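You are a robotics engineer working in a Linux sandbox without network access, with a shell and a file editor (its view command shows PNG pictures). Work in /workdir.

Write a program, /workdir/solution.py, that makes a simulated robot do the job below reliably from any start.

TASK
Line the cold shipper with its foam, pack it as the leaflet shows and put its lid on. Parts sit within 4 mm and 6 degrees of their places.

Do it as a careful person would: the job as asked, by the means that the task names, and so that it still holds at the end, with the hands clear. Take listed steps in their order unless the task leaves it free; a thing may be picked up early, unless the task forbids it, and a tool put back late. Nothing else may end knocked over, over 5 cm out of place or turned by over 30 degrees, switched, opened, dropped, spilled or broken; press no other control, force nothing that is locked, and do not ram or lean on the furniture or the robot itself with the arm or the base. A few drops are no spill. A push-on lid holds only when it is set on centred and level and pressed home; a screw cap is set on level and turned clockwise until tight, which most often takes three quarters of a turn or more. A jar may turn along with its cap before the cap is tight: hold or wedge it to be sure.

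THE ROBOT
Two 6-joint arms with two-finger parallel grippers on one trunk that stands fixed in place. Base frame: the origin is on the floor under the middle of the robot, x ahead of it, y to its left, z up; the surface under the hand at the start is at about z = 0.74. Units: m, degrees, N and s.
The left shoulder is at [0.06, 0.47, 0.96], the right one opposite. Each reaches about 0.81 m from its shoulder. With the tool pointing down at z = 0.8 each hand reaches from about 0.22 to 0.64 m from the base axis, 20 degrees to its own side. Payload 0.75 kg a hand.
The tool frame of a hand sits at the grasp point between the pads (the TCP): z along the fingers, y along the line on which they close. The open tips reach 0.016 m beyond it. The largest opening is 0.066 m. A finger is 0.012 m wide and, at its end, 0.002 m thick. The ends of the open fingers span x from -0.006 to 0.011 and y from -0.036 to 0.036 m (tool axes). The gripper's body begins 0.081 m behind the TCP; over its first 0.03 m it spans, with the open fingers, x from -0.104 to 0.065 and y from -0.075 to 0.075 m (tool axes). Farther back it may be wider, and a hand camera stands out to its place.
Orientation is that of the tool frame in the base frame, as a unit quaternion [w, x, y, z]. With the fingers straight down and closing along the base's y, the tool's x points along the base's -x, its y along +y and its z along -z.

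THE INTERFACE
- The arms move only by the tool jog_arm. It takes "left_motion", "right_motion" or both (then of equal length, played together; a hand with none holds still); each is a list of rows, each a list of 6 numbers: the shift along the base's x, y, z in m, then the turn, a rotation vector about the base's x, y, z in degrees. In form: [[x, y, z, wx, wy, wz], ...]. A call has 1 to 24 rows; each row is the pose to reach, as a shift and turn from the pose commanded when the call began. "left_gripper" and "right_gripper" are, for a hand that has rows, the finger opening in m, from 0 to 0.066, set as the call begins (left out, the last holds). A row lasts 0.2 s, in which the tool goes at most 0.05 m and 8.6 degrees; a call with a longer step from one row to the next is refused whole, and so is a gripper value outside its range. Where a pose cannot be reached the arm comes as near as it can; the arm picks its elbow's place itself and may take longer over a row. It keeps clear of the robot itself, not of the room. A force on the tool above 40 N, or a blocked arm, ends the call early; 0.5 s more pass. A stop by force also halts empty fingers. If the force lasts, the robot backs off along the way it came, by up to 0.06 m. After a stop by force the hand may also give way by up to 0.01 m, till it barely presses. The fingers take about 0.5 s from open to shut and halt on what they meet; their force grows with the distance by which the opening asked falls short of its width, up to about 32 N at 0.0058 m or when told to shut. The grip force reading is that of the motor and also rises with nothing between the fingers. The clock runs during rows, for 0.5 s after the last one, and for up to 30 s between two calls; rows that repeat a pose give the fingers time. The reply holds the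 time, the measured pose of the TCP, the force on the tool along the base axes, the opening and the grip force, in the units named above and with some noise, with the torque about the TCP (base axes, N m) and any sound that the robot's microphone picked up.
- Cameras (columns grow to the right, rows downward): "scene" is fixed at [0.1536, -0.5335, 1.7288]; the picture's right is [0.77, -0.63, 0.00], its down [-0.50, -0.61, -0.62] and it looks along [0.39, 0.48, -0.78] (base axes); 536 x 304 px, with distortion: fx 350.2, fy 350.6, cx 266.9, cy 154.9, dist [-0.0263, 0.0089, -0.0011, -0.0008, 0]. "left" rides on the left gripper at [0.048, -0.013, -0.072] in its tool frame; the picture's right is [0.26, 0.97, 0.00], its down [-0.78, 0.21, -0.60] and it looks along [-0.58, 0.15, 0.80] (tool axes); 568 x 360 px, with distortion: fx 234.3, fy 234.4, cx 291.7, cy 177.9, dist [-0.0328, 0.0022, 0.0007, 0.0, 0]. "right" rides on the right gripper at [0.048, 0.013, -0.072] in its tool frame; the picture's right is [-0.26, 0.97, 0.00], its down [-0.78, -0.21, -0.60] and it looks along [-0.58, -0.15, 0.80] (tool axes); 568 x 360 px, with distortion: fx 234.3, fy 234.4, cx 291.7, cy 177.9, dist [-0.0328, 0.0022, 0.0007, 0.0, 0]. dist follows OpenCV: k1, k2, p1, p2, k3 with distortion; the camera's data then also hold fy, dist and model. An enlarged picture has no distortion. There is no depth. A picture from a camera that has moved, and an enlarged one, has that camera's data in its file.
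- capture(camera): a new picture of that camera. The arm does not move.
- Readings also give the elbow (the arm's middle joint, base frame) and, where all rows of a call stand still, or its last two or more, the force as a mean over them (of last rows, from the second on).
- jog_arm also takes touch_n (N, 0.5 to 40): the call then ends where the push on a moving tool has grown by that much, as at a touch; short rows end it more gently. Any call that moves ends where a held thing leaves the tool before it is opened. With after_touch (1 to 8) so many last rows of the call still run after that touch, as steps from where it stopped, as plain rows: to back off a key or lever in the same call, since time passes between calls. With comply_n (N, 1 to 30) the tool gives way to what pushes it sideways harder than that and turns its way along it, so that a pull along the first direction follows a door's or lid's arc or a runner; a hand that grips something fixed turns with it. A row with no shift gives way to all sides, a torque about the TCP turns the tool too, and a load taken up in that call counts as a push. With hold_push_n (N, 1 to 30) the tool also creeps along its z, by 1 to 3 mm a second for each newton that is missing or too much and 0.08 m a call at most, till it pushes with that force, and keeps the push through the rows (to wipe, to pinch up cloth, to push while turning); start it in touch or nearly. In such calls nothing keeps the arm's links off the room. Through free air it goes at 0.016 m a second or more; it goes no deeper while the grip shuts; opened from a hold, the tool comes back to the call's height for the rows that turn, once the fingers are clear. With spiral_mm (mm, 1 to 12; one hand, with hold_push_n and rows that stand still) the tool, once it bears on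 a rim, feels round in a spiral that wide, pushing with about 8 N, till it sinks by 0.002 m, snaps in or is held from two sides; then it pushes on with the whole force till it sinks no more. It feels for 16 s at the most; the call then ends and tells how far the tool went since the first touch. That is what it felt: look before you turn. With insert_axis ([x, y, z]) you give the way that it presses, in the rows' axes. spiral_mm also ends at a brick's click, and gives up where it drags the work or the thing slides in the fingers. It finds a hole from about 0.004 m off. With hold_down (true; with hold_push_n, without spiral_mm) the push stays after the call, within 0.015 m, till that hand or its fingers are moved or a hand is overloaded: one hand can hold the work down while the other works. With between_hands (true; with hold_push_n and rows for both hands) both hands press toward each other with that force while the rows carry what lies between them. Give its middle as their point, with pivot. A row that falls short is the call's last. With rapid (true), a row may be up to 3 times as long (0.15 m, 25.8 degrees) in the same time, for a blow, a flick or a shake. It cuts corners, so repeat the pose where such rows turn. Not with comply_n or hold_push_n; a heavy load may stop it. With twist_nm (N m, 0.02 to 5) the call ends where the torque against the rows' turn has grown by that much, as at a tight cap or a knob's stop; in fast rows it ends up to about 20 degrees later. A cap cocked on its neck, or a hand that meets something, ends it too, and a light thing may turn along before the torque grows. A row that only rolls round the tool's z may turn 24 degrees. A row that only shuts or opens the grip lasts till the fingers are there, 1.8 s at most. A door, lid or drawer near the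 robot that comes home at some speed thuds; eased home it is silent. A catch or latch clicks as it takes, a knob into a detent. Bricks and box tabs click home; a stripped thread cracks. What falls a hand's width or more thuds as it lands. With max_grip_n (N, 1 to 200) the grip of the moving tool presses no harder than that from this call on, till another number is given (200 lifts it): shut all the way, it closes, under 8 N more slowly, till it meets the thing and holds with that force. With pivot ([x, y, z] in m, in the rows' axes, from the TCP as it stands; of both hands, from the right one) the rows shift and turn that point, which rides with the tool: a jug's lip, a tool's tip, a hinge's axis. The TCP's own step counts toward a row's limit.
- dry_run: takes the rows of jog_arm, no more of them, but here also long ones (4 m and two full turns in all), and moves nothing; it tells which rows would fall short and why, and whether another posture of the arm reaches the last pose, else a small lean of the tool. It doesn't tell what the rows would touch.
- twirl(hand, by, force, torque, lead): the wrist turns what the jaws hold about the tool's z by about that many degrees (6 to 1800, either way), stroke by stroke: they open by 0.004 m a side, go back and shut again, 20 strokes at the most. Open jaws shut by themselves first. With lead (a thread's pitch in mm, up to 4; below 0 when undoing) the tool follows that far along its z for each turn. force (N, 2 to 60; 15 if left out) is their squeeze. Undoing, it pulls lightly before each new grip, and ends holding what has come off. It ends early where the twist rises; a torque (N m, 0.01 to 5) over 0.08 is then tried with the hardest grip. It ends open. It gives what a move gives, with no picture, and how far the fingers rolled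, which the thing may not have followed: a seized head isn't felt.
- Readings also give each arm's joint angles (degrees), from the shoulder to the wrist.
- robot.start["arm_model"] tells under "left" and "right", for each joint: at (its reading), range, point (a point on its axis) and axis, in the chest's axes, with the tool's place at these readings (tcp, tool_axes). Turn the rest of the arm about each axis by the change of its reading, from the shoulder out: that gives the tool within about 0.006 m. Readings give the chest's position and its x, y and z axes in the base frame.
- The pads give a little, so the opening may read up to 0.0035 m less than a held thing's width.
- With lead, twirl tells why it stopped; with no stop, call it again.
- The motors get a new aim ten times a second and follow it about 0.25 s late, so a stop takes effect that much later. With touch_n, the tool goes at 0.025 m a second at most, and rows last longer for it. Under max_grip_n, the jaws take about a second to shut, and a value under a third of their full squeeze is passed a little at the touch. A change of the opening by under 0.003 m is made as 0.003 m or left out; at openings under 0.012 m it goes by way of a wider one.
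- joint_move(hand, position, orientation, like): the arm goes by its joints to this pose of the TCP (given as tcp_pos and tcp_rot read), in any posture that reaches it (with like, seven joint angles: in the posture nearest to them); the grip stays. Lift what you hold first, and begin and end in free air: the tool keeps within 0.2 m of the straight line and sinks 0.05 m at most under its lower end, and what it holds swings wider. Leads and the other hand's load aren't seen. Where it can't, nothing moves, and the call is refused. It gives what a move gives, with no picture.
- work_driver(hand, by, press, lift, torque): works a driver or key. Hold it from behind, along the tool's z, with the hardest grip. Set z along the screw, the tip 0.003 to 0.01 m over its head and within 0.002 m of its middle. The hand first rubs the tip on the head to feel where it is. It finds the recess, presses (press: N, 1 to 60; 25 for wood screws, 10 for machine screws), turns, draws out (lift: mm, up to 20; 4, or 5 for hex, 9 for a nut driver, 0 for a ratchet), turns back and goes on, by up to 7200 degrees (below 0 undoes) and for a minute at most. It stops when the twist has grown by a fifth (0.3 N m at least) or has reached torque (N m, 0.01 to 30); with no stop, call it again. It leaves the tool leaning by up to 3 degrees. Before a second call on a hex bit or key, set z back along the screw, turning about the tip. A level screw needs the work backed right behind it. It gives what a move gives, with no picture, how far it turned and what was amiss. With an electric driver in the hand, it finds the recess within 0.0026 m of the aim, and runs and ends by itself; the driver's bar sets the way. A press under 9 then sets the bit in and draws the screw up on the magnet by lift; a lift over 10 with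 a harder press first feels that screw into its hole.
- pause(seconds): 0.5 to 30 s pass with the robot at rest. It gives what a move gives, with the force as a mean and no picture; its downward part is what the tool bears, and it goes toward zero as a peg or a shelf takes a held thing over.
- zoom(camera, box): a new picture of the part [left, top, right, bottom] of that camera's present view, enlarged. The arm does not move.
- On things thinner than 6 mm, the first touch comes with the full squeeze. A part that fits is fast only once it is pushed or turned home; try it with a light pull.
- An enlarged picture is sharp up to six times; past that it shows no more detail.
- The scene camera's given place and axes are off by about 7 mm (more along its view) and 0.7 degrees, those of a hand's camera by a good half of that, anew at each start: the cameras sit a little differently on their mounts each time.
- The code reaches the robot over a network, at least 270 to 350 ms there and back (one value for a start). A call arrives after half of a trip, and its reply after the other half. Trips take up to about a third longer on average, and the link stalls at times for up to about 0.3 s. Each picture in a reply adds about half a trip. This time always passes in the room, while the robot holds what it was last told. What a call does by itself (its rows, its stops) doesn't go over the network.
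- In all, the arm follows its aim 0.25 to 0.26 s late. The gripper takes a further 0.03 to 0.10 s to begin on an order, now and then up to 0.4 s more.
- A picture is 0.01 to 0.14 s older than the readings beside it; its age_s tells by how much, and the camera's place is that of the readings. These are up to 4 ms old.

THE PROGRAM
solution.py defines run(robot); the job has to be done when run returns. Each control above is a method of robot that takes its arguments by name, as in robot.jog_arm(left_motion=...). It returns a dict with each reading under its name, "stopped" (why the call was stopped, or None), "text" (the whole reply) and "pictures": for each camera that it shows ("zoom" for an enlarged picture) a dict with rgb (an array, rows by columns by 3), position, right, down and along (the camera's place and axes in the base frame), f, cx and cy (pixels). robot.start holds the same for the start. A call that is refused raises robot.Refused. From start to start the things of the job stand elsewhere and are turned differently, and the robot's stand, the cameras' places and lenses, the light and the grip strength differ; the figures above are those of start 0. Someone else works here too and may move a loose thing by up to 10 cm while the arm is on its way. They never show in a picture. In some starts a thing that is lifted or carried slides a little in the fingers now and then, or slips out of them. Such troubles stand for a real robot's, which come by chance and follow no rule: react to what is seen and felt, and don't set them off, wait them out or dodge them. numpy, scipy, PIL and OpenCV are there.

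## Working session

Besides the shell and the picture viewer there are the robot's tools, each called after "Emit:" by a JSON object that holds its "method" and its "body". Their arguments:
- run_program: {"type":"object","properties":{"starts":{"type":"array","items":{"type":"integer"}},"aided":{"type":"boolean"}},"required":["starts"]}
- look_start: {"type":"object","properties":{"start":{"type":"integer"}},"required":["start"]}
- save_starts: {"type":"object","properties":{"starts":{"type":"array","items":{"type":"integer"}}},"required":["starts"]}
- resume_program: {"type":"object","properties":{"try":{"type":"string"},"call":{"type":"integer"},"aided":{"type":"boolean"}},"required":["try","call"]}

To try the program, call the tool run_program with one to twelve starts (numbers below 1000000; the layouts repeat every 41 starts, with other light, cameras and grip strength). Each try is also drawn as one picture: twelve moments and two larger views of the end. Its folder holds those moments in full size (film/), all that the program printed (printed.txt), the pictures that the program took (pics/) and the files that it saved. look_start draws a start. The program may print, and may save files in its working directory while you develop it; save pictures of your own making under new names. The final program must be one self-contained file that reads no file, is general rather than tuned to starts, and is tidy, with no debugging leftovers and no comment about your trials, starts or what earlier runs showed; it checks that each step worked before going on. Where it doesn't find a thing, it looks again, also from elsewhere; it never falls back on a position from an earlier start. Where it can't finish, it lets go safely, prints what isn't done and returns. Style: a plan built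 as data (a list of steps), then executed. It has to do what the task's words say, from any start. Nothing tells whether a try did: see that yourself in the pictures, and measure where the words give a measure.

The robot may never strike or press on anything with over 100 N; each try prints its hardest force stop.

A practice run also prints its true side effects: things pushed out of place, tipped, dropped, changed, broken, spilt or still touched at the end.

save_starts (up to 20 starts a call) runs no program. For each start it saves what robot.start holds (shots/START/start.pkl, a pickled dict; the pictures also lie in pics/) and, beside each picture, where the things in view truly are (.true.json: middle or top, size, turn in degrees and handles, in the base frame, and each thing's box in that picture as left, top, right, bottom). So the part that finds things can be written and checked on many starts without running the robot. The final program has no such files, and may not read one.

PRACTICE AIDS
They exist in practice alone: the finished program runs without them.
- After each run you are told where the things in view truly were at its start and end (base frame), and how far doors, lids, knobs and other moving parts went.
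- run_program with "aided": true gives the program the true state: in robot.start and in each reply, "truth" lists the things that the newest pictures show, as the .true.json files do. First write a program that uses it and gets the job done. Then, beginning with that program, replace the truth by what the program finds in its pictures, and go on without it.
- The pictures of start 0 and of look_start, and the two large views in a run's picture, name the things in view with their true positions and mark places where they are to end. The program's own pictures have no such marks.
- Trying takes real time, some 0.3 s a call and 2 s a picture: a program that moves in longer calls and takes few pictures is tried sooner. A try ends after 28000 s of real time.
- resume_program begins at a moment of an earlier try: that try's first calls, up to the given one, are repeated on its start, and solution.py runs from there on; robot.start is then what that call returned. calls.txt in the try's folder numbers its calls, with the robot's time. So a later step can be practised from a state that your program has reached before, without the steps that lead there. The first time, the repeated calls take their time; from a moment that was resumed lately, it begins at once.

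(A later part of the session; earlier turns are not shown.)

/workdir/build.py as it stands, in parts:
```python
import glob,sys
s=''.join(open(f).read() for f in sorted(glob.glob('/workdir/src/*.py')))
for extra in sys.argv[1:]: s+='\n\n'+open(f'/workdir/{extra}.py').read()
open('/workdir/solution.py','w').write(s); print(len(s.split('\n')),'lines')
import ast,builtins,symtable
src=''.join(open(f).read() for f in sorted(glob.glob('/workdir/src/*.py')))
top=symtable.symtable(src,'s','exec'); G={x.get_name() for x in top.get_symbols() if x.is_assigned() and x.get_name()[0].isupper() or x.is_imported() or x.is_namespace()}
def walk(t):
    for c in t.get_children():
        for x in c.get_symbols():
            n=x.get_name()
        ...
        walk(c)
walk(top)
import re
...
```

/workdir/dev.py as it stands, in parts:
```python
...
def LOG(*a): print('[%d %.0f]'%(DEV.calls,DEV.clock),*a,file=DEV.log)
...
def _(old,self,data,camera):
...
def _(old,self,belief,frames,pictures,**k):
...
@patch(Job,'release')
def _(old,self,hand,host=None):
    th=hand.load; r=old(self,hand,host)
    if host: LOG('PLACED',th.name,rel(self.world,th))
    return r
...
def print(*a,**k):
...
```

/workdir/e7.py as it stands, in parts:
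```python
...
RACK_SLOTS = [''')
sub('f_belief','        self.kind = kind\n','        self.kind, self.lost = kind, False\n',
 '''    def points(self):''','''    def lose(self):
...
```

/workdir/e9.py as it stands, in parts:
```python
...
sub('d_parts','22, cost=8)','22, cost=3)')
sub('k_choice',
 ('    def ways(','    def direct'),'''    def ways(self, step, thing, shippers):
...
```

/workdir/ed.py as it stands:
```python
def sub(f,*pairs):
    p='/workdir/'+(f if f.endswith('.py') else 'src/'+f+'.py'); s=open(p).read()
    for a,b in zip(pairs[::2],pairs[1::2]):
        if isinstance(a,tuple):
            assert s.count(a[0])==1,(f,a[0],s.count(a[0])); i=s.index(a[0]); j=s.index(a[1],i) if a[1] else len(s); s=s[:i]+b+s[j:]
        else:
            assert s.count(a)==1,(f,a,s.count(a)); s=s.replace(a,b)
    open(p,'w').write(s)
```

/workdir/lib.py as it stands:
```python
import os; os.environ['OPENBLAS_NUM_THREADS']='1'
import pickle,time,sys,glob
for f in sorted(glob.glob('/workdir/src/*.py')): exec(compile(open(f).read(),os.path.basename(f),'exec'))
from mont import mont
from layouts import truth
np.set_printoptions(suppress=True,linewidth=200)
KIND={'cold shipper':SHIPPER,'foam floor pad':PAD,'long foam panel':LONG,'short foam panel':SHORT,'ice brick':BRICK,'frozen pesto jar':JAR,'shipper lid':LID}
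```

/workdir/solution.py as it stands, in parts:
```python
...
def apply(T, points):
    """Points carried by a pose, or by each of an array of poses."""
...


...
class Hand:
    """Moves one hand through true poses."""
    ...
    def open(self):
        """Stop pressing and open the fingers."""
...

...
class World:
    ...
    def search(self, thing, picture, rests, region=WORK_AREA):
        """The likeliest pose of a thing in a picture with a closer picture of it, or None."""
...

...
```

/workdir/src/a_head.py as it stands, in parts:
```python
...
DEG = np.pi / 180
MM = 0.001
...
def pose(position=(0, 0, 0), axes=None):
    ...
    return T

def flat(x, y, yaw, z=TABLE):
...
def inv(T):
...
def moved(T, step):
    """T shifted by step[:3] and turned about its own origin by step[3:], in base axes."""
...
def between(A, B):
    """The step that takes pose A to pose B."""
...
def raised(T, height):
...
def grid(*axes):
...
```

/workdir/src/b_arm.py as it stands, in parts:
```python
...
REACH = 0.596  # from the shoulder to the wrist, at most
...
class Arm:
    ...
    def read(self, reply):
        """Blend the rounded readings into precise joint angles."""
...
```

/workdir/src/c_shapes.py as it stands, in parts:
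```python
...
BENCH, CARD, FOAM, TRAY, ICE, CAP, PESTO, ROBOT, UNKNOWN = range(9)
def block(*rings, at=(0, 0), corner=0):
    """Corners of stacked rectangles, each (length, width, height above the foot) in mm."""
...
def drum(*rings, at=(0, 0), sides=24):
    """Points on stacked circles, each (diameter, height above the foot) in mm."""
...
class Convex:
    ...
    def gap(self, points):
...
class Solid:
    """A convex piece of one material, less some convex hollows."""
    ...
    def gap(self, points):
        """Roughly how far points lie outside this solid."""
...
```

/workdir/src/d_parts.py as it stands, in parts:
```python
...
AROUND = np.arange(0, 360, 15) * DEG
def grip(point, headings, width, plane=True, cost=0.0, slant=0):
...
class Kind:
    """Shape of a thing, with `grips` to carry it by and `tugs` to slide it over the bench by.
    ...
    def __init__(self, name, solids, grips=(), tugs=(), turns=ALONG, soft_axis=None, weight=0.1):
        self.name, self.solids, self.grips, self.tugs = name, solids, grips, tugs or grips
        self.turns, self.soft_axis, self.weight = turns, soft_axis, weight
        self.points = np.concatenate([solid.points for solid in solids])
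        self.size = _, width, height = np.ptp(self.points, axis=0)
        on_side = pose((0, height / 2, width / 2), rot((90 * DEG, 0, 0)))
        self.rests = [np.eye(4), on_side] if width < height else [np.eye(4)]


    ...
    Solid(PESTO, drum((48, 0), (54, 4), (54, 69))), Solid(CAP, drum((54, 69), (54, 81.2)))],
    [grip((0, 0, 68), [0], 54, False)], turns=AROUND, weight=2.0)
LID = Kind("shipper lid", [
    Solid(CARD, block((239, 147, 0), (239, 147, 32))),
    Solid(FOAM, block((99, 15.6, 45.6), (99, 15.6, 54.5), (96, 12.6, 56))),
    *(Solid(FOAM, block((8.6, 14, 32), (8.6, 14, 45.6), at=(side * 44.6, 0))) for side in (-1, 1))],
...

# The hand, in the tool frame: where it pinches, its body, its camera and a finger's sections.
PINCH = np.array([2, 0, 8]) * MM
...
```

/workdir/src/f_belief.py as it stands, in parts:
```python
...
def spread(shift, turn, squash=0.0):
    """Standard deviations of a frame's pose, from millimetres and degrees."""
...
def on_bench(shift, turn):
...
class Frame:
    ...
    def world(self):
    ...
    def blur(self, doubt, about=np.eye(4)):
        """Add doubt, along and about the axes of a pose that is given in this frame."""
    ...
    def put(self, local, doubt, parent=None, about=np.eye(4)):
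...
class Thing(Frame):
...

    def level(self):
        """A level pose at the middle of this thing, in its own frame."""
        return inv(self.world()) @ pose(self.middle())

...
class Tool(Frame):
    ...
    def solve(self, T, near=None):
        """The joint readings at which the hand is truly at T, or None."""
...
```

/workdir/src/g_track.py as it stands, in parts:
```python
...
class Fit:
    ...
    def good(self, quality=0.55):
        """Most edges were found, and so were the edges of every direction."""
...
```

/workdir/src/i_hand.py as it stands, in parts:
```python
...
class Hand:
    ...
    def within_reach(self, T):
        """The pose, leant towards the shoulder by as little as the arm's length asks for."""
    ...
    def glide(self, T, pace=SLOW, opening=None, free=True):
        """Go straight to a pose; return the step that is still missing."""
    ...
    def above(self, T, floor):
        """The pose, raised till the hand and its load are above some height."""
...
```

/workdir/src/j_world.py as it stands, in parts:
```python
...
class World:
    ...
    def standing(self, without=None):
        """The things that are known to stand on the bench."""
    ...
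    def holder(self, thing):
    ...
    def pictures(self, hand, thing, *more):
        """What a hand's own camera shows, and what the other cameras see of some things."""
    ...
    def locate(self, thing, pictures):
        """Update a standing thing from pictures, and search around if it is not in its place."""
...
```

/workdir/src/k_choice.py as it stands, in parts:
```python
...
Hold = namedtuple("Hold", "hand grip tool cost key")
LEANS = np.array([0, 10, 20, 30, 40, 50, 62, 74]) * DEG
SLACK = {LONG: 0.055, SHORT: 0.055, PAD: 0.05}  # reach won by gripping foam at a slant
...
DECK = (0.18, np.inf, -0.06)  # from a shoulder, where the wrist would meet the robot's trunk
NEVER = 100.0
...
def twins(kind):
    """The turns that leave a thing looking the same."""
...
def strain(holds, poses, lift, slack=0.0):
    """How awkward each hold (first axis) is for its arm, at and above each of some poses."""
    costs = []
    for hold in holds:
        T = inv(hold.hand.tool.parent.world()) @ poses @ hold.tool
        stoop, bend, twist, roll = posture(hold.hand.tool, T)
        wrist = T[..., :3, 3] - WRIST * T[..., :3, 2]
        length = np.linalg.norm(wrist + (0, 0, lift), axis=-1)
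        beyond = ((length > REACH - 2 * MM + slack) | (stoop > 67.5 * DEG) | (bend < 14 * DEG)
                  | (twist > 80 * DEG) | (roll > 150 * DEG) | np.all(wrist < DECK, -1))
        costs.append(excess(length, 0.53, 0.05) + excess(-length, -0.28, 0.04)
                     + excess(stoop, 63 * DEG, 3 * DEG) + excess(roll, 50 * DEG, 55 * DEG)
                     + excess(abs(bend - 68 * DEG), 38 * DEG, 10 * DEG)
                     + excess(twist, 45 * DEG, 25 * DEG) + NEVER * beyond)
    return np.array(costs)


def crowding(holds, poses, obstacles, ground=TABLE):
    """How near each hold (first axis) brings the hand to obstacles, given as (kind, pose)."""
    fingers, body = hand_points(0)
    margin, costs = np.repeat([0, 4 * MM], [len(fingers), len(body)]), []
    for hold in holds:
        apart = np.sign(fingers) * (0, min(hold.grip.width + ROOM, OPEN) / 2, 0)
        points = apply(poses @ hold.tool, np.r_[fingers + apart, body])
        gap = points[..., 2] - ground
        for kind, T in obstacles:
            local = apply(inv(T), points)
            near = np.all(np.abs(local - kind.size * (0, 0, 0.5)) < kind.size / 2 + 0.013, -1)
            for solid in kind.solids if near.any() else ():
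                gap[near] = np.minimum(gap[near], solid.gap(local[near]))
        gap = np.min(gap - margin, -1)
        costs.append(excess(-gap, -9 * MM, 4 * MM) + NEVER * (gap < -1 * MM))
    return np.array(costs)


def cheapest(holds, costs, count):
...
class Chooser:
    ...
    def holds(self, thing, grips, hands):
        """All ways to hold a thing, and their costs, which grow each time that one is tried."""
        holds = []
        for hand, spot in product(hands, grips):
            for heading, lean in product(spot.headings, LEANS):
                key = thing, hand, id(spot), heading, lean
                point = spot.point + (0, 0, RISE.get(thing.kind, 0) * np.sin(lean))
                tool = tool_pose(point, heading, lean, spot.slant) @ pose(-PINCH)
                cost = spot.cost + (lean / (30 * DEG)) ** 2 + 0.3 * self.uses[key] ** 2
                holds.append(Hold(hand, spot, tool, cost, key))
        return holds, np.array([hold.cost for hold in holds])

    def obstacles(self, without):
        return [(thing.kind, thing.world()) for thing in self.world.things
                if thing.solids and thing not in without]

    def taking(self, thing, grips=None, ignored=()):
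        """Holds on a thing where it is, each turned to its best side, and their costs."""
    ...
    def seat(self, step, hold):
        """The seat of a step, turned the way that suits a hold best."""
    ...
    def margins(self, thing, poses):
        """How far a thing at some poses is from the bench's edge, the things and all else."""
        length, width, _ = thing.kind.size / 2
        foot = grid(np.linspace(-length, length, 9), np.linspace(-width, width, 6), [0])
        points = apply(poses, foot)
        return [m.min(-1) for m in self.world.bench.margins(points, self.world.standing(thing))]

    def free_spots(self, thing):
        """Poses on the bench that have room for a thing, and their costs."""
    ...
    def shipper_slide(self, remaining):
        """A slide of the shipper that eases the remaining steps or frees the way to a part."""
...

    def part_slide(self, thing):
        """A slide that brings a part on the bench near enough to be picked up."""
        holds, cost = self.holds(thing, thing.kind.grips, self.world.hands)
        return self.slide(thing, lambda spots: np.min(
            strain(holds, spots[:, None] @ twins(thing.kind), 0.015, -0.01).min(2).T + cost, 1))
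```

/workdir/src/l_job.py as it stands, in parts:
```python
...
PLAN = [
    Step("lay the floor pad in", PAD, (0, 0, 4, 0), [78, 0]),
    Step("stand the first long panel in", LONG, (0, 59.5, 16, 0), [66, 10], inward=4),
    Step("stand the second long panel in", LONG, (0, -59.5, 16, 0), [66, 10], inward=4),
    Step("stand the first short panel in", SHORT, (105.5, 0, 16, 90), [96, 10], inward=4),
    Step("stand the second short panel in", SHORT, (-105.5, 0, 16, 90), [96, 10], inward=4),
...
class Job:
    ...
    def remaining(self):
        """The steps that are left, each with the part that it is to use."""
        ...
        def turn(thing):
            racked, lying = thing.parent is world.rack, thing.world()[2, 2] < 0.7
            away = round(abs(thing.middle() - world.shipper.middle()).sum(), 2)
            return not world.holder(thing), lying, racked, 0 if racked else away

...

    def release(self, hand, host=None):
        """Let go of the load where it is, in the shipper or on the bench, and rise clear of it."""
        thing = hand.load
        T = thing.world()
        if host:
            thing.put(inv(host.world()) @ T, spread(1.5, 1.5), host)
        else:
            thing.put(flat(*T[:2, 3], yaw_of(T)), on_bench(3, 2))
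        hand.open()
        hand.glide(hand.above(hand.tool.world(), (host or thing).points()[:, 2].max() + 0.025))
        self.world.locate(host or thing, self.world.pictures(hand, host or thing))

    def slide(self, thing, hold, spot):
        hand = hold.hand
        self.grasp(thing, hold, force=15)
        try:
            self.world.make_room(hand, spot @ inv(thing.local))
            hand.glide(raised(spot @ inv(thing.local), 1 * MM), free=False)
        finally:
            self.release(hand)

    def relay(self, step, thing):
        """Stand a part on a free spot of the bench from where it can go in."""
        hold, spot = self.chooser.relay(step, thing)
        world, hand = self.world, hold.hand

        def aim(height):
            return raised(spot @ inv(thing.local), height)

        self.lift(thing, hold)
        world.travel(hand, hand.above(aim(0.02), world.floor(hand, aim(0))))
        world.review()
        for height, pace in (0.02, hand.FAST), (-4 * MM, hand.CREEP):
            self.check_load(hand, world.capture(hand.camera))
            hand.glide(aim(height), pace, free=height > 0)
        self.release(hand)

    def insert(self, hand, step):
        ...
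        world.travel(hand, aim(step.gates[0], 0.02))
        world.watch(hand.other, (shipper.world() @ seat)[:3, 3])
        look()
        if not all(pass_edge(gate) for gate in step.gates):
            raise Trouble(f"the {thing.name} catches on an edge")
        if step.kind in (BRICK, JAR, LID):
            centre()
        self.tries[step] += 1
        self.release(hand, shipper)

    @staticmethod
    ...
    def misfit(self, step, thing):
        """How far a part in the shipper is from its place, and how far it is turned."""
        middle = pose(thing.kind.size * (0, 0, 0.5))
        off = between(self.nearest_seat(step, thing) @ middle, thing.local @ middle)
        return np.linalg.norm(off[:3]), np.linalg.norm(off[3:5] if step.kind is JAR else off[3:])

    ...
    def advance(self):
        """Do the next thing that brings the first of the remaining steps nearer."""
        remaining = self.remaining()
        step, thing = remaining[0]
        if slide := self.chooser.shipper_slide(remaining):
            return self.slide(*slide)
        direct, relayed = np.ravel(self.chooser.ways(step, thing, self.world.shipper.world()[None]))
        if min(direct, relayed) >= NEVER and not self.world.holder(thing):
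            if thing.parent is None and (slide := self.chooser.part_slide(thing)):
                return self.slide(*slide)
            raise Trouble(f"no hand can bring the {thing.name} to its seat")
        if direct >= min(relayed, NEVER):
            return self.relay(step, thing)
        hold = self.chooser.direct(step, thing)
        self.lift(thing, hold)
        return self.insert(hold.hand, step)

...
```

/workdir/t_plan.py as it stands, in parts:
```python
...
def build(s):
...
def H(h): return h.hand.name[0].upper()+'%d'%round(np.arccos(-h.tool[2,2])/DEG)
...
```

```bash
cd /workdir && python3 build.py >/dev/null && cat > a_probe.py <<'E'
from solution import *
import pickle,re
out=pickle.load(open('runs/028_start22/probe.pkl','rb'))
ok,bad=[],[]
import collections; why=collections.Counter()
for P,t in out:
    m=re.search(r'\(row (\d+): (.*?);',t)
    if not m: ok+=P[3:]; continue
    k=int(m[1])-1; why[m[2]]+=1
    if k>3: ok+=P[3:k]
    if k>3 and 'body' in m[2]: bad.append(P[k])
print(why,len(ok),len(bad))
ok,bad=np.array(ok),np.array(bad)
pts=Hand.OUTLINE
A=apply(ok,pts).reshape(-1,3)
print('lowest free z by x (cols) and y (rows)')
xs=np.arange(0.04,0.25,0.02); print('      ',*['%5.2f'%x for x in xs])
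for y in np.arange(-0.66,0.0,0.04):
    print('%5.2f '%y,*['%5.3f'%(A[(abs(A[:,0]-x)<0.01)&(abs(A[:,1]-y)<0.02),2].min(initial=9)) for x in xs])
if __name__=='__main__':
  for T in bad[:400:5]:
    p=apply(T,pts); q=p[p[:,0]<0.2]
    print(T[:3,3].round(3),'wrist',apply(T,(0,0,-0.2)).round(3),'lowest',q[q[:,2].argmin()].round(3) if len(q) else None, 'nearest',p[p[:,0].argmin()].round(3))
E
python3 a_probe.py | head -64
```

```text
Counter({"the arm would meet the robot's body": 228, 'joint 6 at its end (1 is at the shoulder)': 43, 'joint 5 at its end (1 is at the shoulder)': 2}) 5818 225
lowest free z by x (cols) and y (rows)
        0.04  0.06  0.08  0.10  0.12  0.14  0.16  0.18  0.20  0.22  0.24
-0.66  0.882 0.890 0.871 0.839 0.833 0.793 0.757 0.745 0.745 0.780 0.717
-0.62  0.896 0.878 0.876 0.811 0.774 0.787 0.746 0.751 0.736 0.717 0.730
-0.58  0.928 0.945 0.922 0.826 0.821 0.833 0.816 0.751 0.740 0.730 0.736
-0.54  9.000 0.941 0.951 0.880 0.849 0.868 0.820 0.818 0.774 0.741 0.741
-0.50  1.062 1.027 0.946 0.934 0.903 0.879 0.833 0.791 0.747 0.744 0.729
-0.46  9.000 1.009 0.990 0.944 0.915 0.882 0.845 0.814 0.754 0.744 0.727
-0.42  9.000 0.983 0.909 0.912 0.916 0.849 0.837 0.788 0.756 0.741 0.743
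-0.38  0.948 0.922 0.900 0.878 0.841 0.839 0.794 0.772 0.743 0.741 0.731
-0.34  0.907 0.882 0.865 0.856 0.836 0.828 0.805 0.757 0.709 0.709 0.742
-0.30  0.876 0.869 0.875 0.856 0.837 0.828 0.822 0.734 0.726 0.734 0.709
-0.26  0.876 0.881 0.851 0.841 0.826 0.821 0.825 0.761 0.745 0.734 0.715
-0.22  0.861 0.850 0.840 0.829 0.831 0.826 0.815 0.753 0.745 0.725 0.720
-0.18  0.861 0.861 0.848 0.829 0.831 0.830 0.796 0.747 0.745 0.747 0.725
-0.14  0.825 0.842 0.830 0.829 0.830 0.821 0.807 0.749 0.741 0.722 0.713
-0.10  0.825 0.825 0.827 0.823 0.832 0.834 0.826 0.784 0.739 0.739 0.742
-0.06  0.843 0.834 0.826 0.831 0.822 0.822 0.823 0.797 0.746 0.744 0.730
-0.02  0.851 0.835 0.826 0.822 0.822 0.823 0.802 0.786 0.778 0.753 0.741
[ 0.17  -0.173  0.85 ] wrist [ 0.231 -0.163  1.04 ] lowest [ 0.17  -0.208  0.835] nearest [ 0.118 -0.146  0.933]
[ 0.229 -0.497  0.76 ] wrist [ 0.282 -0.463  0.95 ] lowest [ 0.196 -0.417  0.844] nearest [ 0.15  -0.512  0.869]
[ 0.197 -0.47   0.93 ] wrist [ 0.122 -0.406  1.104] lowest [ 0.182 -0.501  0.916] nearest [ 0.059 -0.393  0.991]
[ 0.267 -0.247  0.85 ] wrist [ 0.118 -0.211  0.978] lowest [ 0.149 -0.187  0.82 ] nearest [ 0.098 -0.237  0.852]
[ 0.265 -0.108  0.83 ] wrist [ 0.116 -0.139  0.959] lowest [ 0.18  -0.161  0.818] nearest [ 0.114 -0.052  0.9  ]
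[ 0.158 -0.401  0.91 ] wrist [ 0.167 -0.4    1.11 ] lowest [ 0.161 -0.436  0.894] nearest [ 0.087 -0.375  0.977]
[ 0.251 -0.114  0.79 ] wrist [ 0.22  -0.264  0.919] lowest [ 0.195 -0.234  0.761] nearest [ 0.14  -0.231  0.86 ]
[ 0.188 -0.399  0.89 ] wrist [ 0.175 -0.473  1.075] lowest [ 0.155 -0.387  0.875] nearest [ 0.089 -0.472  1.016]
[ 0.166 -0.355  0.85 ] wrist [ 0.189 -0.333  1.048] lowest [ 0.188 -0.382  0.834] nearest [ 0.091 -0.31   0.939]
[ 0.205 -0.36   0.8  ] wrist [ 0.211 -0.361  1.   ] lowest [ 0.197 -0.392  0.784] nearest [ 0.098 -0.365  0.884]
[ 0.2   -0.269  0.84 ] wrist [ 0.266 -0.183  1.008] lowest [ 0.168 -0.256  0.827] nearest [ 0.143 -0.204  0.93 ]
[ 0.282 -0.488  0.83 ] wrist [ 0.188 -0.588  0.976] lowest [ 0.17  -0.564  0.817] nearest [ 0.132 -0.524  0.916]
[ 0.215 -0.62   0.79 ] wrist [ 0.14  -0.612  0.975] lowest [ 0.199 -0.656  0.781] nearest [ 0.102 -0.643  0.875]
[ 0.255 -0.267  0.79 ] wrist [ 0.178 -0.276  0.974] lowest [ 0.17  -0.313  0.822] nearest [ 0.141 -0.246  0.874]
[ 0.178 -0.313  0.85 ] wrist [ 0.079 -0.19   0.972] lowest [ 0.155 -0.34   0.832] nearest [ 0.024 -0.257  0.914]
[ 0.215 -0.109  0.83 ] wrist [ 0.076 -0.066  0.967] lowest [ 0.198 -0.143  0.817] nearest [ 0.063 -0.151  0.908]
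[ 0.159 -0.431  0.92 ] wrist [ 0.209 -0.368  1.103] lowest [ 0.182 -0.458  0.906] nearest [ 0.094 -0.376  1.012]
[ 0.163 -0.253  0.85 ] wrist [ 0.165 -0.296  1.045] lowest [ 0.198 -0.258  0.832] nearest [ 0.078 -0.241  0.941]
[ 0.186 -0.342  0.84 ] wrist [ 0.321 -0.322  0.986] lowest [ 0.179 -0.378  0.829] nearest [ 0.162 -0.311  0.836]
[ 0.172 -0.08   0.86 ] wrist [-0.014 -0.087  0.931] lowest [ 0.089 -0.118  0.817] nearest [ 0.017 -0.     0.881]
[ 0.22  -0.355  0.84 ] wrist [ 0.186 -0.209  0.972] lowest [ 0.188 -0.367  0.821] nearest [ 0.107 -0.242  0.913]
[ 0.186 -0.067  0.84 ] wrist [ 0.052 -0.031  0.985] lowest [ 0.18  -0.101  0.821] nearest [ 0.04  -0.116  0.924]
[ 0.164 -0.599  0.84 ] wrist [ 0.252 -0.584  1.019] lowest [ 0.163 -0.635  0.826] nearest [ 0.125 -0.571  0.928]
[ 0.219 -0.45   0.86 ] wrist [ 0.212 -0.503  1.053] lowest [ 0.185 -0.452  0.842] nearest [ 0.125 -0.512  0.995]
[ 0.199 -0.003  0.84 ] wrist [ 0.047 -0.085  0.941] lowest [ 0.136 -0.077  0.812] nearest [0.03  0.002 0.886]
[ 0.197 -0.129  0.85 ] wrist [ 0.065 -0.004  0.934] lowest [ 0.11  -0.095  0.813] nearest [ 0.029 -0.087  0.881]
[ 0.154 -0.154  0.85 ] wrist [ 0.135 -0.05   1.02 ] lowest [ 0.12  -0.159  0.831] nearest [ 0.051 -0.062  0.959]
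[ 0.175 -0.375  0.87 ] wrist [ 0.15  -0.374  1.068] lowest [ 0.165 -0.409  0.853] nearest [ 0.09  -0.409  0.98 ]
[ 0.26 -0.44  0.8 ] wrist [ 0.23  -0.598  0.92 ] lowest [ 0.2   -0.599  0.794] nearest [ 0.15  -0.563  0.862]
[ 0.243 -0.267  0.77 ] wrist [ 0.2   -0.284  0.965] lowest [ 0.197 -0.231  0.788] nearest [ 0.141 -0.271  0.871]
[ 0.2   -0.288  0.85 ] wrist [ 0.231 -0.344  1.04 ] lowest [ 0.167 -0.3    0.835] nearest [ 0.123 -0.324  0.942]
[ 0.219 -0.069  0.82 ] wrist [ 0.199 -0.048  1.018] lowest [ 0.197 -0.094  0.804] nearest [ 0.113 -0.001  0.933]
[ 0.189 -0.214  0.87 ] wrist [ 0.122 -0.033  0.923] lowest [ 0.128 -0.151  0.82 ] nearest [ 0.056 -0.099  0.876]
[ 0.178 -0.348  0.85 ] wrist [ 0.195 -0.338  1.049] lowest [ 0.194 -0.379  0.834] nearest [ 0.106 -0.351  0.921]
[ 0.183 -0.282  0.85 ] wrist [ 0.219 -0.301  1.046] lowest [ 0.164 -0.311  0.834] nearest [ 0.118 -0.287  0.927]
[ 0.238 -0.     0.81 ] wrist [ 0.2   -0.066  0.995] lowest [0.199 0.009 0.801] nearest [ 0.12  -0.035  0.935]
[ 0.157 -0.435  0.93 ] wrist [ 0.181 -0.453  1.128] lowest [ 0.133 -0.46   0.914] nearest [ 0.088 -0.489  1.019]
[ 0.311 -0.532  0.79 ] wrist [ 0.23  -0.58   0.967] lowest [ 0.183 -0.572  0.812] nearest [ 0.163 -0.584  0.856]
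[ 0.173 -0.334  0.85 ] wrist [ 0.093 -0.317  1.033] lowest [ 0.163 -0.367  0.831] nearest [ 0.055 -0.345  0.931]
[ 0.257 -0.098  0.79 ] wrist [ 0.173 -0.086  0.971] lowest [ 0.163 -0.119  0.818] nearest [ 0.139 -0.116  0.869]
[ 0.257 -0.062  0.85 ] wrist [ 0.081 -0.032  0.94 ] lowest [ 0.164 -0.082  0.816] nearest [ 0.095 -0.12   0.886]
[ 0.151 -0.395  0.93 ] wrist [ 0.168 -0.499  1.1  ] lowest [ 0.115 -0.392  0.917] nearest [ 0.069 -0.424  1.021]
[ 0.25  -0.078  0.76 ] wrist [ 0.247 -0.088  0.96 ] lowest [ 0.199 -0.087  0.779] nearest [ 0.157 -0.097  0.908]
[ 0.189 -0.189  0.84 ] wrist [ 0.028 -0.159  0.954] lowest [ 0.092 -0.206  0.819] nearest [ 0.033 -0.246  0.897]
```

```bash
cd /workdir && cat > a_probe2.py <<'E'
import io,contextlib
with contextlib.redirect_stdout(io.StringIO()): from a_probe import *
print({tuple(np.round(pickle.load(open(f'shots/{s}/start.pkl','rb'))['chest position'],2)) for s in range(30)})
def flagged(P,solids):
    p=apply(P,pts); g=np.min([s.gap(p) for s in solids],0).min(1)
    w=P[:,:3,3]-0.2*P[:,:3,2]-(0.06,-0.47,0.96)
    return (g<0.002)|np.all(w<DECK,-1)
okk=ok[apply(ok,pts)[...,2].min(1)>0.742]
for dx,dz,d1,d2,h in product((175,185),(830,838),(290,310),(230,260),(950,)):
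    S=[Solid(ROBOT,block((2*dx,1200,0),(2*dx,1200,dz))),Solid(ROBOT,drum((d1,0),(d1,dz),(d2,h),at=(60,-470),sides=12))]
    print(dx,dz,d1,d2,h,'missed',(~flagged(bad,S)).sum(),'false',flagged(okk,S).sum(),len(okk))
E
python3 a_probe2.py
```

```text
{(np.float64(-0.0), np.float64(0.0), np.float64(0.96))}
175 830 290 230 950 missed 42 false 768 5727
175 830 290 260 950 missed 39 false 1021 5727
175 830 310 230 950 missed 41 false 869 5727
175 830 310 260 950 missed 38 false 1108 5727
175 838 290 230 950 missed 8 false 853 5727
175 838 290 260 950 missed 8 false 1091 5727
175 838 310 230 950 missed 8 false 958 5727
175 838 310 260 950 missed 8 false 1184 5727
185 830 290 230 950 missed 27 false 883 5727
185 830 290 260 950 missed 26 false 1126 5727
185 830 310 230 950 missed 27 false 974 5727
185 830 310 260 950 missed 25 false 1209 5727
185 838 290 230 950 missed 0 false 990 5727
185 838 290 260 950 missed 0 false 1218 5727
185 838 310 230 950 missed 0 false 1083 5727
185 838 310 260 950 missed 0 false 1306 5727
```

```bash
cd /workdir && python3 - <<'E'
from ed import sub
sub('d_parts',
'''    [grip((0, 0, 68), [0], 54, False)], turns=AROUND, weight=2.0)
''','''    [grip((0, 0, 68), [0], 54, False)],
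    [grip((0, 0, 56), [0], 54, False), grip((0, 0, 24), [0], 54, False, slant=180)],
    turns=AROUND, weight=2.0)
''',
'''# The hand, in the tool frame:''','''TRUNK = Kind("robot's trunk", [
    Solid(ROBOT, block((360, 1200, 0), (360, 1200, 834))),
    *(Solid(ROBOT, drum((286, 780), (286, 834), (226, 950), at=(60, side * 470), sides=12))
      for side in (-1, 1))])

# The hand, in the tool frame:''')
sub('f_belief','''    def level(self):''','''    def lies(self):
        return self.world()[2, 2] < 0.7

    def level(self):''')
sub('k_choice',
'''LEANS = np.array([0, 10, 20, 30, 40, 50, 62, 74]) * DEG''','''LEANS = np.array([0, 10, 20, 30, 40, 50, 62, 74, -74]) * DEG''',
'''        beyond = ((length > REACH - 2 * MM + slack) | (stoop > 67.5 * DEG) | (bend < 14 * DEG)
                  | (twist > 80 * DEG) | (roll > 150 * DEG) | np.all(wrist < DECK, -1))
''','''        beyond = ((length > REACH - 2 * MM + slack) | (stoop > 67.5 * DEG) | (twist > 80 * DEG)
                  | (abs(bend - 66 * DEG) > 52 * DEG) | (roll > 150 * DEG) | (wrist < DECK).all(-1))
''',
'''            near = np.all(np.abs(local - kind.size * (0, 0, 0.5)) < kind.size / 2 + 0.013, -1)
''','''            near = np.all(np.abs(local - kind.middle) < kind.size / 2 + 0.013, -1)
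''',
'''RISE.get(thing.kind, 0) * np.sin(lean))''','''RISE.get(thing.kind, 0) * abs(np.sin(lean)))''',
'''        return [(thing.kind, thing.world()) for thing in self.world.things
                if thing.solids and thing not in without]
''','''        return [(TRUNK, np.eye(4))] + [(thing.kind, thing.world()) for thing in self.world.things
                                       if thing.solids and thing not in without]
''',
'''        length, width, _ = thing.kind.size / 2
        foot = grid(np.linspace(-length, length, 9), np.linspace(-width, width, 6), [0])
        points = apply(poses, foot)
''','''        ends = grid(np.linspace(-0.5, 0.5, 9), np.linspace(-0.5, 0.5, 6), range(1 + thing.lies()))
        points = apply(poses, ends * thing.kind.size)
''',
('''    def part_slide(self, thing):''',''),
'''    def part_slide(self, thing):
        """A slide that brings a part on the bench to where it is easily picked up."""
        holds, cost = self.holds(thing, thing.kind.grips, self.world.hands)
        turns, obstacles = twins(thing.kind), self.obstacles([thing])
        holds = [hold._replace(tool=turn @ hold.tool) for hold, turn in product(holds, turns)]
        cost = np.repeat(cost, len(turns)) + crowding(holds, thing.world(), [])
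        holds, cost = cheapest(holds, cost, 64)

        def effort(spots):
            total = strain(holds, spots, 0.015, slack=-0.01) + cost[:, None]
            best, total = total.argmin(0), total.min(0)
            for k in set(best):
                total[best == k] += crowding([holds[k]], spots[best == k], obstacles)[0]
            return total

        return self.slide(thing, effort)
''')
sub('d_parts','''        self.size = _, width, height = np.ptp(self.points, axis=0)
''','''        self.size = _, width, height = np.ptp(self.points, axis=0)
        self.middle = self.points.min(0) + self.size / 2
''')
sub('l_job',
'''            racked, lying = thing.parent is world.rack, thing.world()[2, 2] < 0.7
''','''            racked = thing.parent is world.rack
''','''world.holder(thing), lying, racked,''','''world.holder(thing), thing.lies(), racked,''',
('''    def release(self, hand, host=None):''','''    def slide(self, thing, hold, spot):'''),
'''    def release(self, hand, spot=None):
        """Let go of the load, at a spot on the bench or else in the shipper, and rise clear."""
        thing, T = hand.load, hand.load.world()
        host = self.world.shipper if spot is None else thing
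        if spot is None:
            thing.put(inv(host.world()) @ T, spread(1.5, 1.5), host)
        else:
            thing.put(moved(spot, between(spot, T) * (1, 1, 0, 0, 0, 1)), spread(0, 0))
            thing.blur(on_bench(3, 2), thing.level())
        hand.open()
        hand.glide(hand.above(hand.tool.world(), host.points()[:, 2].max() + 0.025))
        self.world.locate(host, self.world.pictures(hand, host))

''',
'''        finally:
            self.release(hand)
''','''        finally:
            self.release(hand, spot)
''',
'''free=height > 0)
        self.release(hand)
''','''free=height > 0)
        self.release(hand, spot)
''',
'''        self.release(hand, shipper)
''','''        self.release(hand)
''',
'''        middle = pose(thing.kind.size * (0, 0, 0.5))
''','''        middle = pose(thing.kind.middle)
''',
'''        if min(direct, relayed) >= NEVER and not self.world.holder(thing):
            if thing.parent is None and (slide := self.chooser.part_slide(thing)):
                return self.slide(*slide)
            raise''','''        stuck = min(direct, relayed) >= NEVER and not self.world.holder(thing)
        if (stuck or thing.lies()) and thing.parent is None:
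            if slide := self.chooser.part_slide(thing):
                return self.slide(*slide)
        if stuck:
            raise''')
s=open('dev.py').read()
s=s.replace('''def _(old,self,hand,host=None):
    th=hand.load; r=old(self,hand,host)
    if host: LOG''','''def _(old,self,hand,spot=None):
    th=hand.load; r=old(self,hand,spot)
    if spot is None: LOG''')
open('dev.py','w').write(s)
E
python3 build.py; cat t_plan.py
```

```text
2015 lines
long lines []
from lib import *
from multiprocessing import Pool
class R: Refused=KeyError
def build(s):
    r=R(); r.start=pickle.load(open(f'shots/{s}/start.pkl','rb')); j=Job(r); w=j.world; T=truth(s)
    free=list(w.things)
    for t in T:
        k=KIND.get(t['name'])
        if k and k not in (LONG,SHORT):
            th=next(x for x in free if x.kind is k); free.remove(th); th.put(flat(*t['centre'][:2],(t['yaw']+90*(k is BRICK))*DEG),on_bench(1,1)); th.show()
    far=max(t['centre'] for t in T if t['name']=='long foam panel'); w.rack.put(flat(far[0]-.055,far[1],-np.pi/2),on_bench(1,1)); w.rack.show()
    c=w.bench.cells; top=(c[:,0]>far[0]-0.34)&(c[:,1]<far[1]+0.15); lf=[t for t in T if t['name']=='cold shipper leaflet']
    cl=(np.abs(c[:,0]-lf[0]['centre'][0])<.1)&(np.abs(c[:,1]-lf[0]['centre'][1])<.22) if lf else top&False
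    w.bench.bare.flat[:]=top&~cl; w.bench.covered.flat[:]=cl
    return j
def P(T): return '(%.2f %.2f %d)'%(*T[:2,3],yaw_of(T)/DEG)
def H(h): return h.hand.name[0].upper()+'%d'%round(np.arccos(-h.tool[2,2])/DEG)
def TL(h,th):
    T=th.world()@h.tool; a=np.linalg.norm(between(T,h.hand.within_reach(T)))/DEG; return '~%d'%a if a>1 else ''
def job(s):
    j=build(s); w=j.world; c=j.chooser; t0=time.time(); o=f'{s}: '+P(w.shipper.world())
    if not all(t.solids for t in w.things): return o+' missing'
    try:
        
        for step in PLAN:
            th=j.remaining()[0][1]; d,r=np.ravel(c.ways(step,th,w.shipper.world()[None])); o+=' |'
            while (sl:=c.shipper_slide(j.remaining()) or min(d,r)>=NEVER and c.part_slide(th)):
                sl[0].local=sl[2]; o+='SL'+H(sl[1])+'s%d'%(sl[1].grip.slant/DEG)*bool(sl[1].grip.slant)+P(sl[2]); th=j.remaining()[0][1]; d,r=np.ravel(c.ways(step,th,w.shipper.world()[None]))
            if r<d:
                h,sp=c.relay(step,th); o+=H(h)+TL(h,th)+'>'; th.local=sp; d,r=np.ravel(c.ways(step,th,w.shipper.world()[None]))
            h=c.direct(step,th); o+=H(h)+TL(h,th)+' %.0f'%d+'!'*int(r<d); th.put(c.seat(step,h),spread(1,1),w.shipper); j.done[step]=th
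    except Trouble as e: o+=str(e)
    return o+' %.0fs'%(time.time()-t0)
if __name__=='__main__':
  for o in Pool(2).map(job,[int(a) for a in sys.argv[1:]] or range(30),1): print(o)
```

```bash
cd /workdir && cat > t_lie.py <<'E'
from t_plan import *
def ikok(h,T):
    return all(h.hand.tool.solve(h.hand.within_reach(raised(T@h.tool,z))) is not None for z in (0,0.07))
def job(a):
    s,seed,kn=a; rng=np.random.default_rng(seed)
    j=build(s); w=j.world; c=j.chooser; t0=time.time()
    if not all(t.solids for t in w.things): return 'missing'
    sl=c.shipper_slide(j.remaining())
    if sl: sl[0].local=sl[2]
    n=kn+rng.integers(2)
    for step in PLAN[:n]:
        th=j.remaining()[0][1]; th.put(step.seat,spread(1,1),w.shipper); j.done[step]=th
    step,th=j.remaining()[0]; p=th.world()[:2,3].copy()
    for _ in range(100):
        th.local=flat(*(p+rng.normal(0,0.04,2)),rng.uniform(-np.pi,np.pi))@th.kind.rests[1]
        e,t,cl=np.ravel(c.margins(th,th.world()))
        if e>-0.03 and t>0: break
    cap=lambda T:'(%.2f %.2f cap%d)'%(*apply(T,th.kind.middle)[:2],np.arctan2(T[1,2],T[0,2])/DEG)
    o=f'{s}/{seed} {th.name[:3]} '+cap(th.world())+' gap%.0f '%(t/MM); lying=th
    def slide(thing,hold,spot):
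        nonlocal o; o+='SL'+thing.name[:2]+H(hold)+(cap(spot) if thing.lies() else P(spot))+'IK!'*(not(ikok(hold,thing.world()) and ikok(hold,spot)))+' '; thing.local=spot
    def relay(step,thing):
        nonlocal o; h,sp=c.relay(step,thing); o+=H(h)+'>'+P(sp)+'IK!'*(not(ikok(h,thing.world()) and ikok(h,sp)))+' '; thing.local=sp
    def lift(thing,hold): j.cur=thing,hold
    def insert(hand,step):
        nonlocal o; thing,h=j.cur; o+='in '; thing.put(c.seat(step,h),spread(1,1),w.shipper); j.done[step]=thing
    j.slide,j.relay,j.lift,j.insert=slide,relay,lift,insert
    try:
        for _ in range(8):
            if lying.parent: break
            j.advance()
    except Trouble as e: o+='FAIL '+str(e)
    return o+' %.0fs'%(time.time()-t0)
if __name__=='__main__':
  kn=int(sys.argv[1])
  for o in Pool(2).imap(job,[(s%30,s,kn) for s in ([int(a) for a in sys.argv[2:]] or range(30))],1): print(o,flush=True)
E
timeout 570 python3 t_lie.py 7
```

```text
0/0 pes (0.49 -0.27 cap95) gap133 FAIL there is no spot to set the pesto jar down on 14s
1/1 pes (0.33 -0.22 cap71) gap113 L50>(0.50 0.16 -120) in SLcoL0(0.34 0.13 86) R50>(0.29 -0.08 -120) in  26s
2/2 pes (0.33 -0.37 cap123) gap98 R50>(0.50 0.06 165) in  15s
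3/3 pes (0.29 -0.27 cap-97) gap149 R50>(0.29 -0.08 -120) in  12s
4/4 pes (0.46 -0.17 cap119) gap94 R50>(0.34 -0.03 -120) in  15s
5/5 pes (0.45 -0.30 cap-122) gap57 R50>(0.38 -0.05 -135) in  15s
6/6 pes (0.62 -0.17 cap-135) gap6 R30>(0.49 0.04 105) in FAIL there is no spot to set the pesto jar down on 23s
7/7 pes (0.39 -0.39 cap171) gap56 R62>(0.40 -0.35 14) in  16s
8/8 pes (0.27 -0.54 cap13) gap220 R50>(0.37 -0.35 45) in  15s
9/9 pes (0.51 -0.17 cap9) gap70 in SLpeR106(0.39 -0.20 cap-5) R50>(0.35 -0.18 -165) in  17s
10/10 pes (0.33 -0.44 cap143) gap91 SLpeR130(0.33 -0.42 cap128) R50>(0.49 0.07 165) in  20s
11/11 pes (0.39 -0.03 cap115) gap39 L30>(0.35 0.28 90) in SLpeR62(0.38 -0.06 cap130) R50>(0.35 -0.00 -135) in  25s
12/12 pes (0.46 -0.33 cap154) gap1 R50>(0.35 -0.00 -165) in  16s
13/13 pes (0.39 -0.45 cap-49) gap72 R50>(0.38 -0.35 45) in  19s
14/14 pes (0.33 -0.30 cap39) gap20 R0>(0.34 -0.08 180) in R50>(0.34 -0.08 -135) in  24s
15/15 pes (0.35 -0.40 cap106) gap169 R50>(0.44 -0.35 29) in  19s
16/16 pes (0.42 -0.44 cap-144) gap138 R62>(0.47 -0.35 45) in  15s
17/17 pes (0.44 -0.40 cap-137) gap67 R62>(0.35 -0.05 -120) in  14s
18/18 pes (0.31 -0.38 cap119) gap177 SLpeR130(0.31 -0.39 cap119) R50>(0.29 -0.09 -149) in  19s
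19/19 pes (0.34 -0.03 cap111) gap85 R62>(0.35 0.01 90) in  16s
20/20 pes (0.34 -0.27 cap-81) gap87 R50>(0.26 -0.06 -120) in  14s
21/21 pes (0.57 -0.05 cap-26) gap6 R0>(0.35 -0.02 -75) in SLpeR130(0.41 -0.09 cap-41) R50>(0.35 -0.02 -165) in  23s
22/22 pes (0.29 -0.52 cap-34) gap203 R50>(0.32 -0.33 59) in  13s
23/23 pes (0.65 0.04 cap130) gap48 R0>(0.35 -0.03 0) in SLcoL0(0.39 0.04 -83) FAIL no hand can bring the pesto jar to its seat 14s
24/24 pes (0.38 -0.37 cap-87) gap52 R0>(0.31 -0.09 90) in R50>(0.31 -0.09 -120) in  23s
25/25 pes (0.34 -0.39 cap-137) gap208 R62>(0.34 -0.08 -105) in  18s
26/26 pes (0.45 -0.37 cap-41) gap88 R50>(0.34 -0.08 -149) in  13s
27/27 pes (0.44 -0.25 cap39) gap17 R0>(0.34 -0.03 -105) in R74>(0.34 -0.03 -120) in  24s
28/28 pes (0.43 -0.33 cap101) gap53 R50>(0.35 -0.06 -135) in  16s
29/29 pes (0.35 -0.22 cap-174) gap114 SLpeR118(0.38 -0.19 cap140) R50>(0.34 -0.03 -135) in  18s
```

```bash
cd /workdir && python3 - <<'E'
from ed import sub
sub('k_choice',
'''        """A hold and a free spot from where the part can then go in at one go."""
        spots, cost = self.free_spots(thing)
''','''        """A hold and a free spot from where the part can then go in at one go.

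        A part that lies on its side or is already held may also go to a spot that is less good."""
        detour = 15 if thing.lies() or self.world.holder(thing) else NEVER
        spots, cost = self.free_spots(thing)
''',
'''np.minimum(up.min((0, 2)), 50))[:160:4]''','''np.minimum(up.min((0, 2)), detour))[:160:4]''',
'''np.minimum(up.min((0, 2)), 50)[:, None]''','''np.minimum(up.min((0, 2)), detour)[:, None]''',
'''        if cost.min() >= (NEVER if self.world.holder(thing) else 50):''','''        if cost.min() >= NEVER:''')
E
python3 build.py; timeout 100 python3 t_lie.py 7 0 6 1 2 10 23; timeout 450 python3 t_lie.py 5 0 1 2 3 4 5 6 7 8 9 10 11 12 13 14 15 16 17
```

```text
2018 lines
long lines []
0/0 pes (0.49 -0.27 cap95) gap133 R50>(0.52 -0.30 -165) SLcoL10(0.40 -0.07 -82) in  21s
6/6 pes (0.62 -0.17 cap-135) gap6 R30>(0.49 0.04 105) in FAIL there is no spot to set the pesto jar down on 24s
1/1 pes (0.33 -0.22 cap71) gap113 L50>(0.50 0.16 -120) in SLcoL0(0.34 0.13 86) R50>(0.29 -0.08 -120) in  27s
2/2 pes (0.33 -0.37 cap123) gap98 R50>(0.50 0.06 165) in  16s
10/10 pes (0.33 -0.44 cap143) gap91 SLpeR130(0.33 -0.42 cap128) R50>(0.49 0.07 165) in  19s
23/23 pes (0.65 0.04 cap130) gap48 R0>(0.35 -0.03 0) in SLcoL0(0.39 0.04 -83) FAIL no hand can bring the pesto jar to its seat 13s
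0/0 ice (0.50 -0.09 cap95) gap26 SLcoL0(0.38 0.20 -97) in  14s
1/1 ice (0.39 -0.08 cap-151) gap4 in SLcoL0(0.34 0.14 86) R74>(0.31 -0.08 -120) in  22s
2/2 ice (0.31 -0.17 cap123) gap32 SLicR74(0.30 -0.25 cap93) in  17s
3/3 ice (0.28 -0.13 cap-60) gap49 FAIL no hand can bring the ice brick to its seat 7s
4/4 ice (0.41 -0.06 cap119) gap34 SLcoL0(0.38 0.24 -95) L74>(0.40 0.45 -30) in  18s
5/5 ice (0.41 -0.18 cap-167) gap21 R62>(0.40 -0.11 59) in  17s
6/6 ice (0.38 -0.20 cap-135) gap13 in R74>(0.34 -0.15 -120) in  21s
7/7 ice (0.40 -0.27 cap171) gap33 R62>(0.41 -0.20 -150) in  15s
8/8 ice (0.42 -0.22 cap13) gap22 R62>(0.35 -0.24 59) in  15s
9/9 ice (0.36 -0.21 cap9) gap26 in SLicR62(0.32 -0.21 cap9) R50>(0.31 -0.20 -150) in  21s
10/10 ice (0.36 -0.18 cap74) gap25 SLcoL0(0.33 0.15 -91) R62>(0.31 -0.06 -120) in  19s
11/11 ice (0.43 -0.11 cap115) gap22 SLcoL0(0.44 0.16 131) R10>(0.32 0.01 90) in R74>(0.44 -0.08 -150) in  28s
12/12 ice (0.42 -0.14 cap154) gap29 R50>(0.37 -0.02 -150) in  17s
13/13 ice (0.34 -0.15 cap-175) gap10 SLcoL0(0.34 0.06 87) SLicR74(0.38 -0.24 cap139) R50>(0.52 -0.23 180) in  26s
14/14 ice (0.40 -0.08 cap79) gap20 R0>(0.31 -0.08 90) in SLcoL0(0.38 0.26 -91) in  22s
15/15 ice (0.33 -0.22 cap-11) gap28 SLicR74(0.32 -0.19 cap3) R50>(0.32 -0.17 -150) in  27s
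16/16 ice (0.47 -0.11 cap-144) gap6 SLcoR0(0.38 -0.02 40) R74>(0.38 -0.23 -120) in  18s
17/17 ice (0.35 -0.17 cap-49) gap20 FAIL no hand can bring the ice brick to its seat 9s
```

```bash
cd /workdir && sed -i 's/62, 74, -74\])/62, 74, 90, -90])/' src/k_choice.py && python3 build.py && python3 - <<'E'
s=open('t_lie.py').read()
s=s.replace("except Trouble as e: o+='FAIL '+str(e)","except Trouble as e: o+='FAIL '+str(e)+' lies%d'%j.remaining()[0][1].lies()+' take %.0f tug %.0f'%(c.taking(lying)[1].min(),c.taking(lying,lying.kind.tugs)[1].min())+str([(t.name[:2],P(t.world())) for t in w.standing()])")
open('t_lie.py','w').write(s)
E
timeout 100 python3 t_lie.py 7 6 23; timeout 450 python3 t_lie.py 5 3 17 18 19 20 21 22 23 24 25 26 27 28 29
```

```text
2018 lines
long lines []
6/6 pes (0.62 -0.17 cap-135) gap6 R30>(0.49 0.04 105) in FAIL there is no spot to set the pesto jar down on lies1 take 14 tug 109[('co', '(0.34 0.07 86)'), ('ra', '(0.53 0.38 -90)'), ('sh', '(0.62 -0.30 -166)'), ('pe', '(0.65 -0.14 -45)')] 22s
23/23 pes (0.65 0.04 cap130) gap48 R0>(0.35 -0.03 0) in SLcoL0(0.39 0.04 -83) FAIL no hand can bring the pesto jar to its seat lies1 take 108 tug 108[('co', '(0.39 0.04 -83)'), ('ra', '(0.58 0.33 -90)'), ('sh', '(0.61 -0.27 -82)'), ('pe', '(0.68 0.01 -139)')] 14s
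3/3 ice (0.28 -0.13 cap-60) gap49 SLicR90(0.34 -0.11 cap0) R62>(0.31 -0.11 -120) in  19s
17/17 ice (0.35 -0.17 cap-49) gap20 SLicR90(0.38 -0.09 cap-19) R62>(0.40 -0.05 -150) in  22s
18/18 ice (0.28 -0.16 cap119) gap52 SLicR90(0.41 -0.15 cap164) in  20s
19/19 ice (0.44 -0.05 cap111) gap43 SLicR90(0.44 -0.20 cap111) R50>(0.44 -0.05 -150) in  29s
20/20 ice (0.44 -0.05 cap-81) gap1 SLicR74(0.35 -0.24 cap-21) SLcoL0(0.32 0.00 -70) in  23s
21/21 ice (0.35 -0.08 cap-117) gap31 R20>(0.49 -0.00 29) in FAIL there is no spot to set the ice brick down on lies1 take 12 tug 12[('co', '(0.42 0.13 -178)'), ('ra', '(0.58 0.38 -90)'), ('sh', '(0.65 -0.23 -98)'), ('ic', '(0.37 -0.04 -27)'), ('pe', '(0.44 -0.26 165)'), ('pe', '(0.61 -0.04 -174)')] 23s
22/22 ice (0.30 -0.27 cap-34) gap9 SLicR90(0.29 -0.22 cap25) in  18s
23/23 ice (0.49 -0.06 cap130) gap2 R0>(0.35 -0.05 59) in SLcoL0(0.39 0.25 -83) FAIL no hand can bring the ice brick to its seat lies1 take 113 tug 113[('co', '(0.39 0.25 -83)'), ('ra', '(0.58 0.33 -90)'), ('sh', '(0.61 -0.27 -82)'), ('ic', '(0.51 -0.09 -139)'), ('pe', '(0.64 0.04 -36)'), ('pe', '(0.32 -0.23 -90)')] 21s
24/24 ice (0.39 -0.16 cap-87) gap25 in SLicR90(0.39 -0.13 cap-72) R50>(0.37 -0.08 -150) in  29s
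25/25 ice (0.44 -0.18 cap-137) gap0 FAIL no hand can bring the ice brick to its seat lies1 take 117 tug 117[('co', '(0.41 0.12 72)'), ('ra', '(0.58 0.38 -90)'), ('sh', '(0.71 -0.26 -176)'), ('ic', '(0.47 -0.15 -47)'), ('pe', '(0.46 -0.25 -96)'), ('pe', '(0.34 -0.37 176)')] 14s
26/26 ice (0.33 -0.11 cap-13) gap52 R62>(0.35 -0.11 -120) in  18s
27/27 ice (0.43 -0.05 cap14) gap1 in SLcoL0(0.41 0.17 97) FAIL no hand can bring the ice brick to its seat lies1 take 117 tug 117[('co', '(0.41 0.17 97)'), ('ra', '(0.58 0.43 -90)'), ('sh', '(0.59 -0.16 -90)'), ('ic', '(0.38 -0.06 104)'), ('pe', '(0.40 -0.33 -134)'), ('pe', '(0.46 -0.20 -179)')] 20s
28/28 ice (0.44 -0.23 cap101) gap9 SLicR90(0.35 -0.22 cap26) R50>(0.47 -0.11 -150) in  25s
29/29 ice (0.38 -0.13 cap-174) gap1 SLicR74(0.38 -0.09 cap140) R50>(0.37 -0.06 -150) in  26s
```

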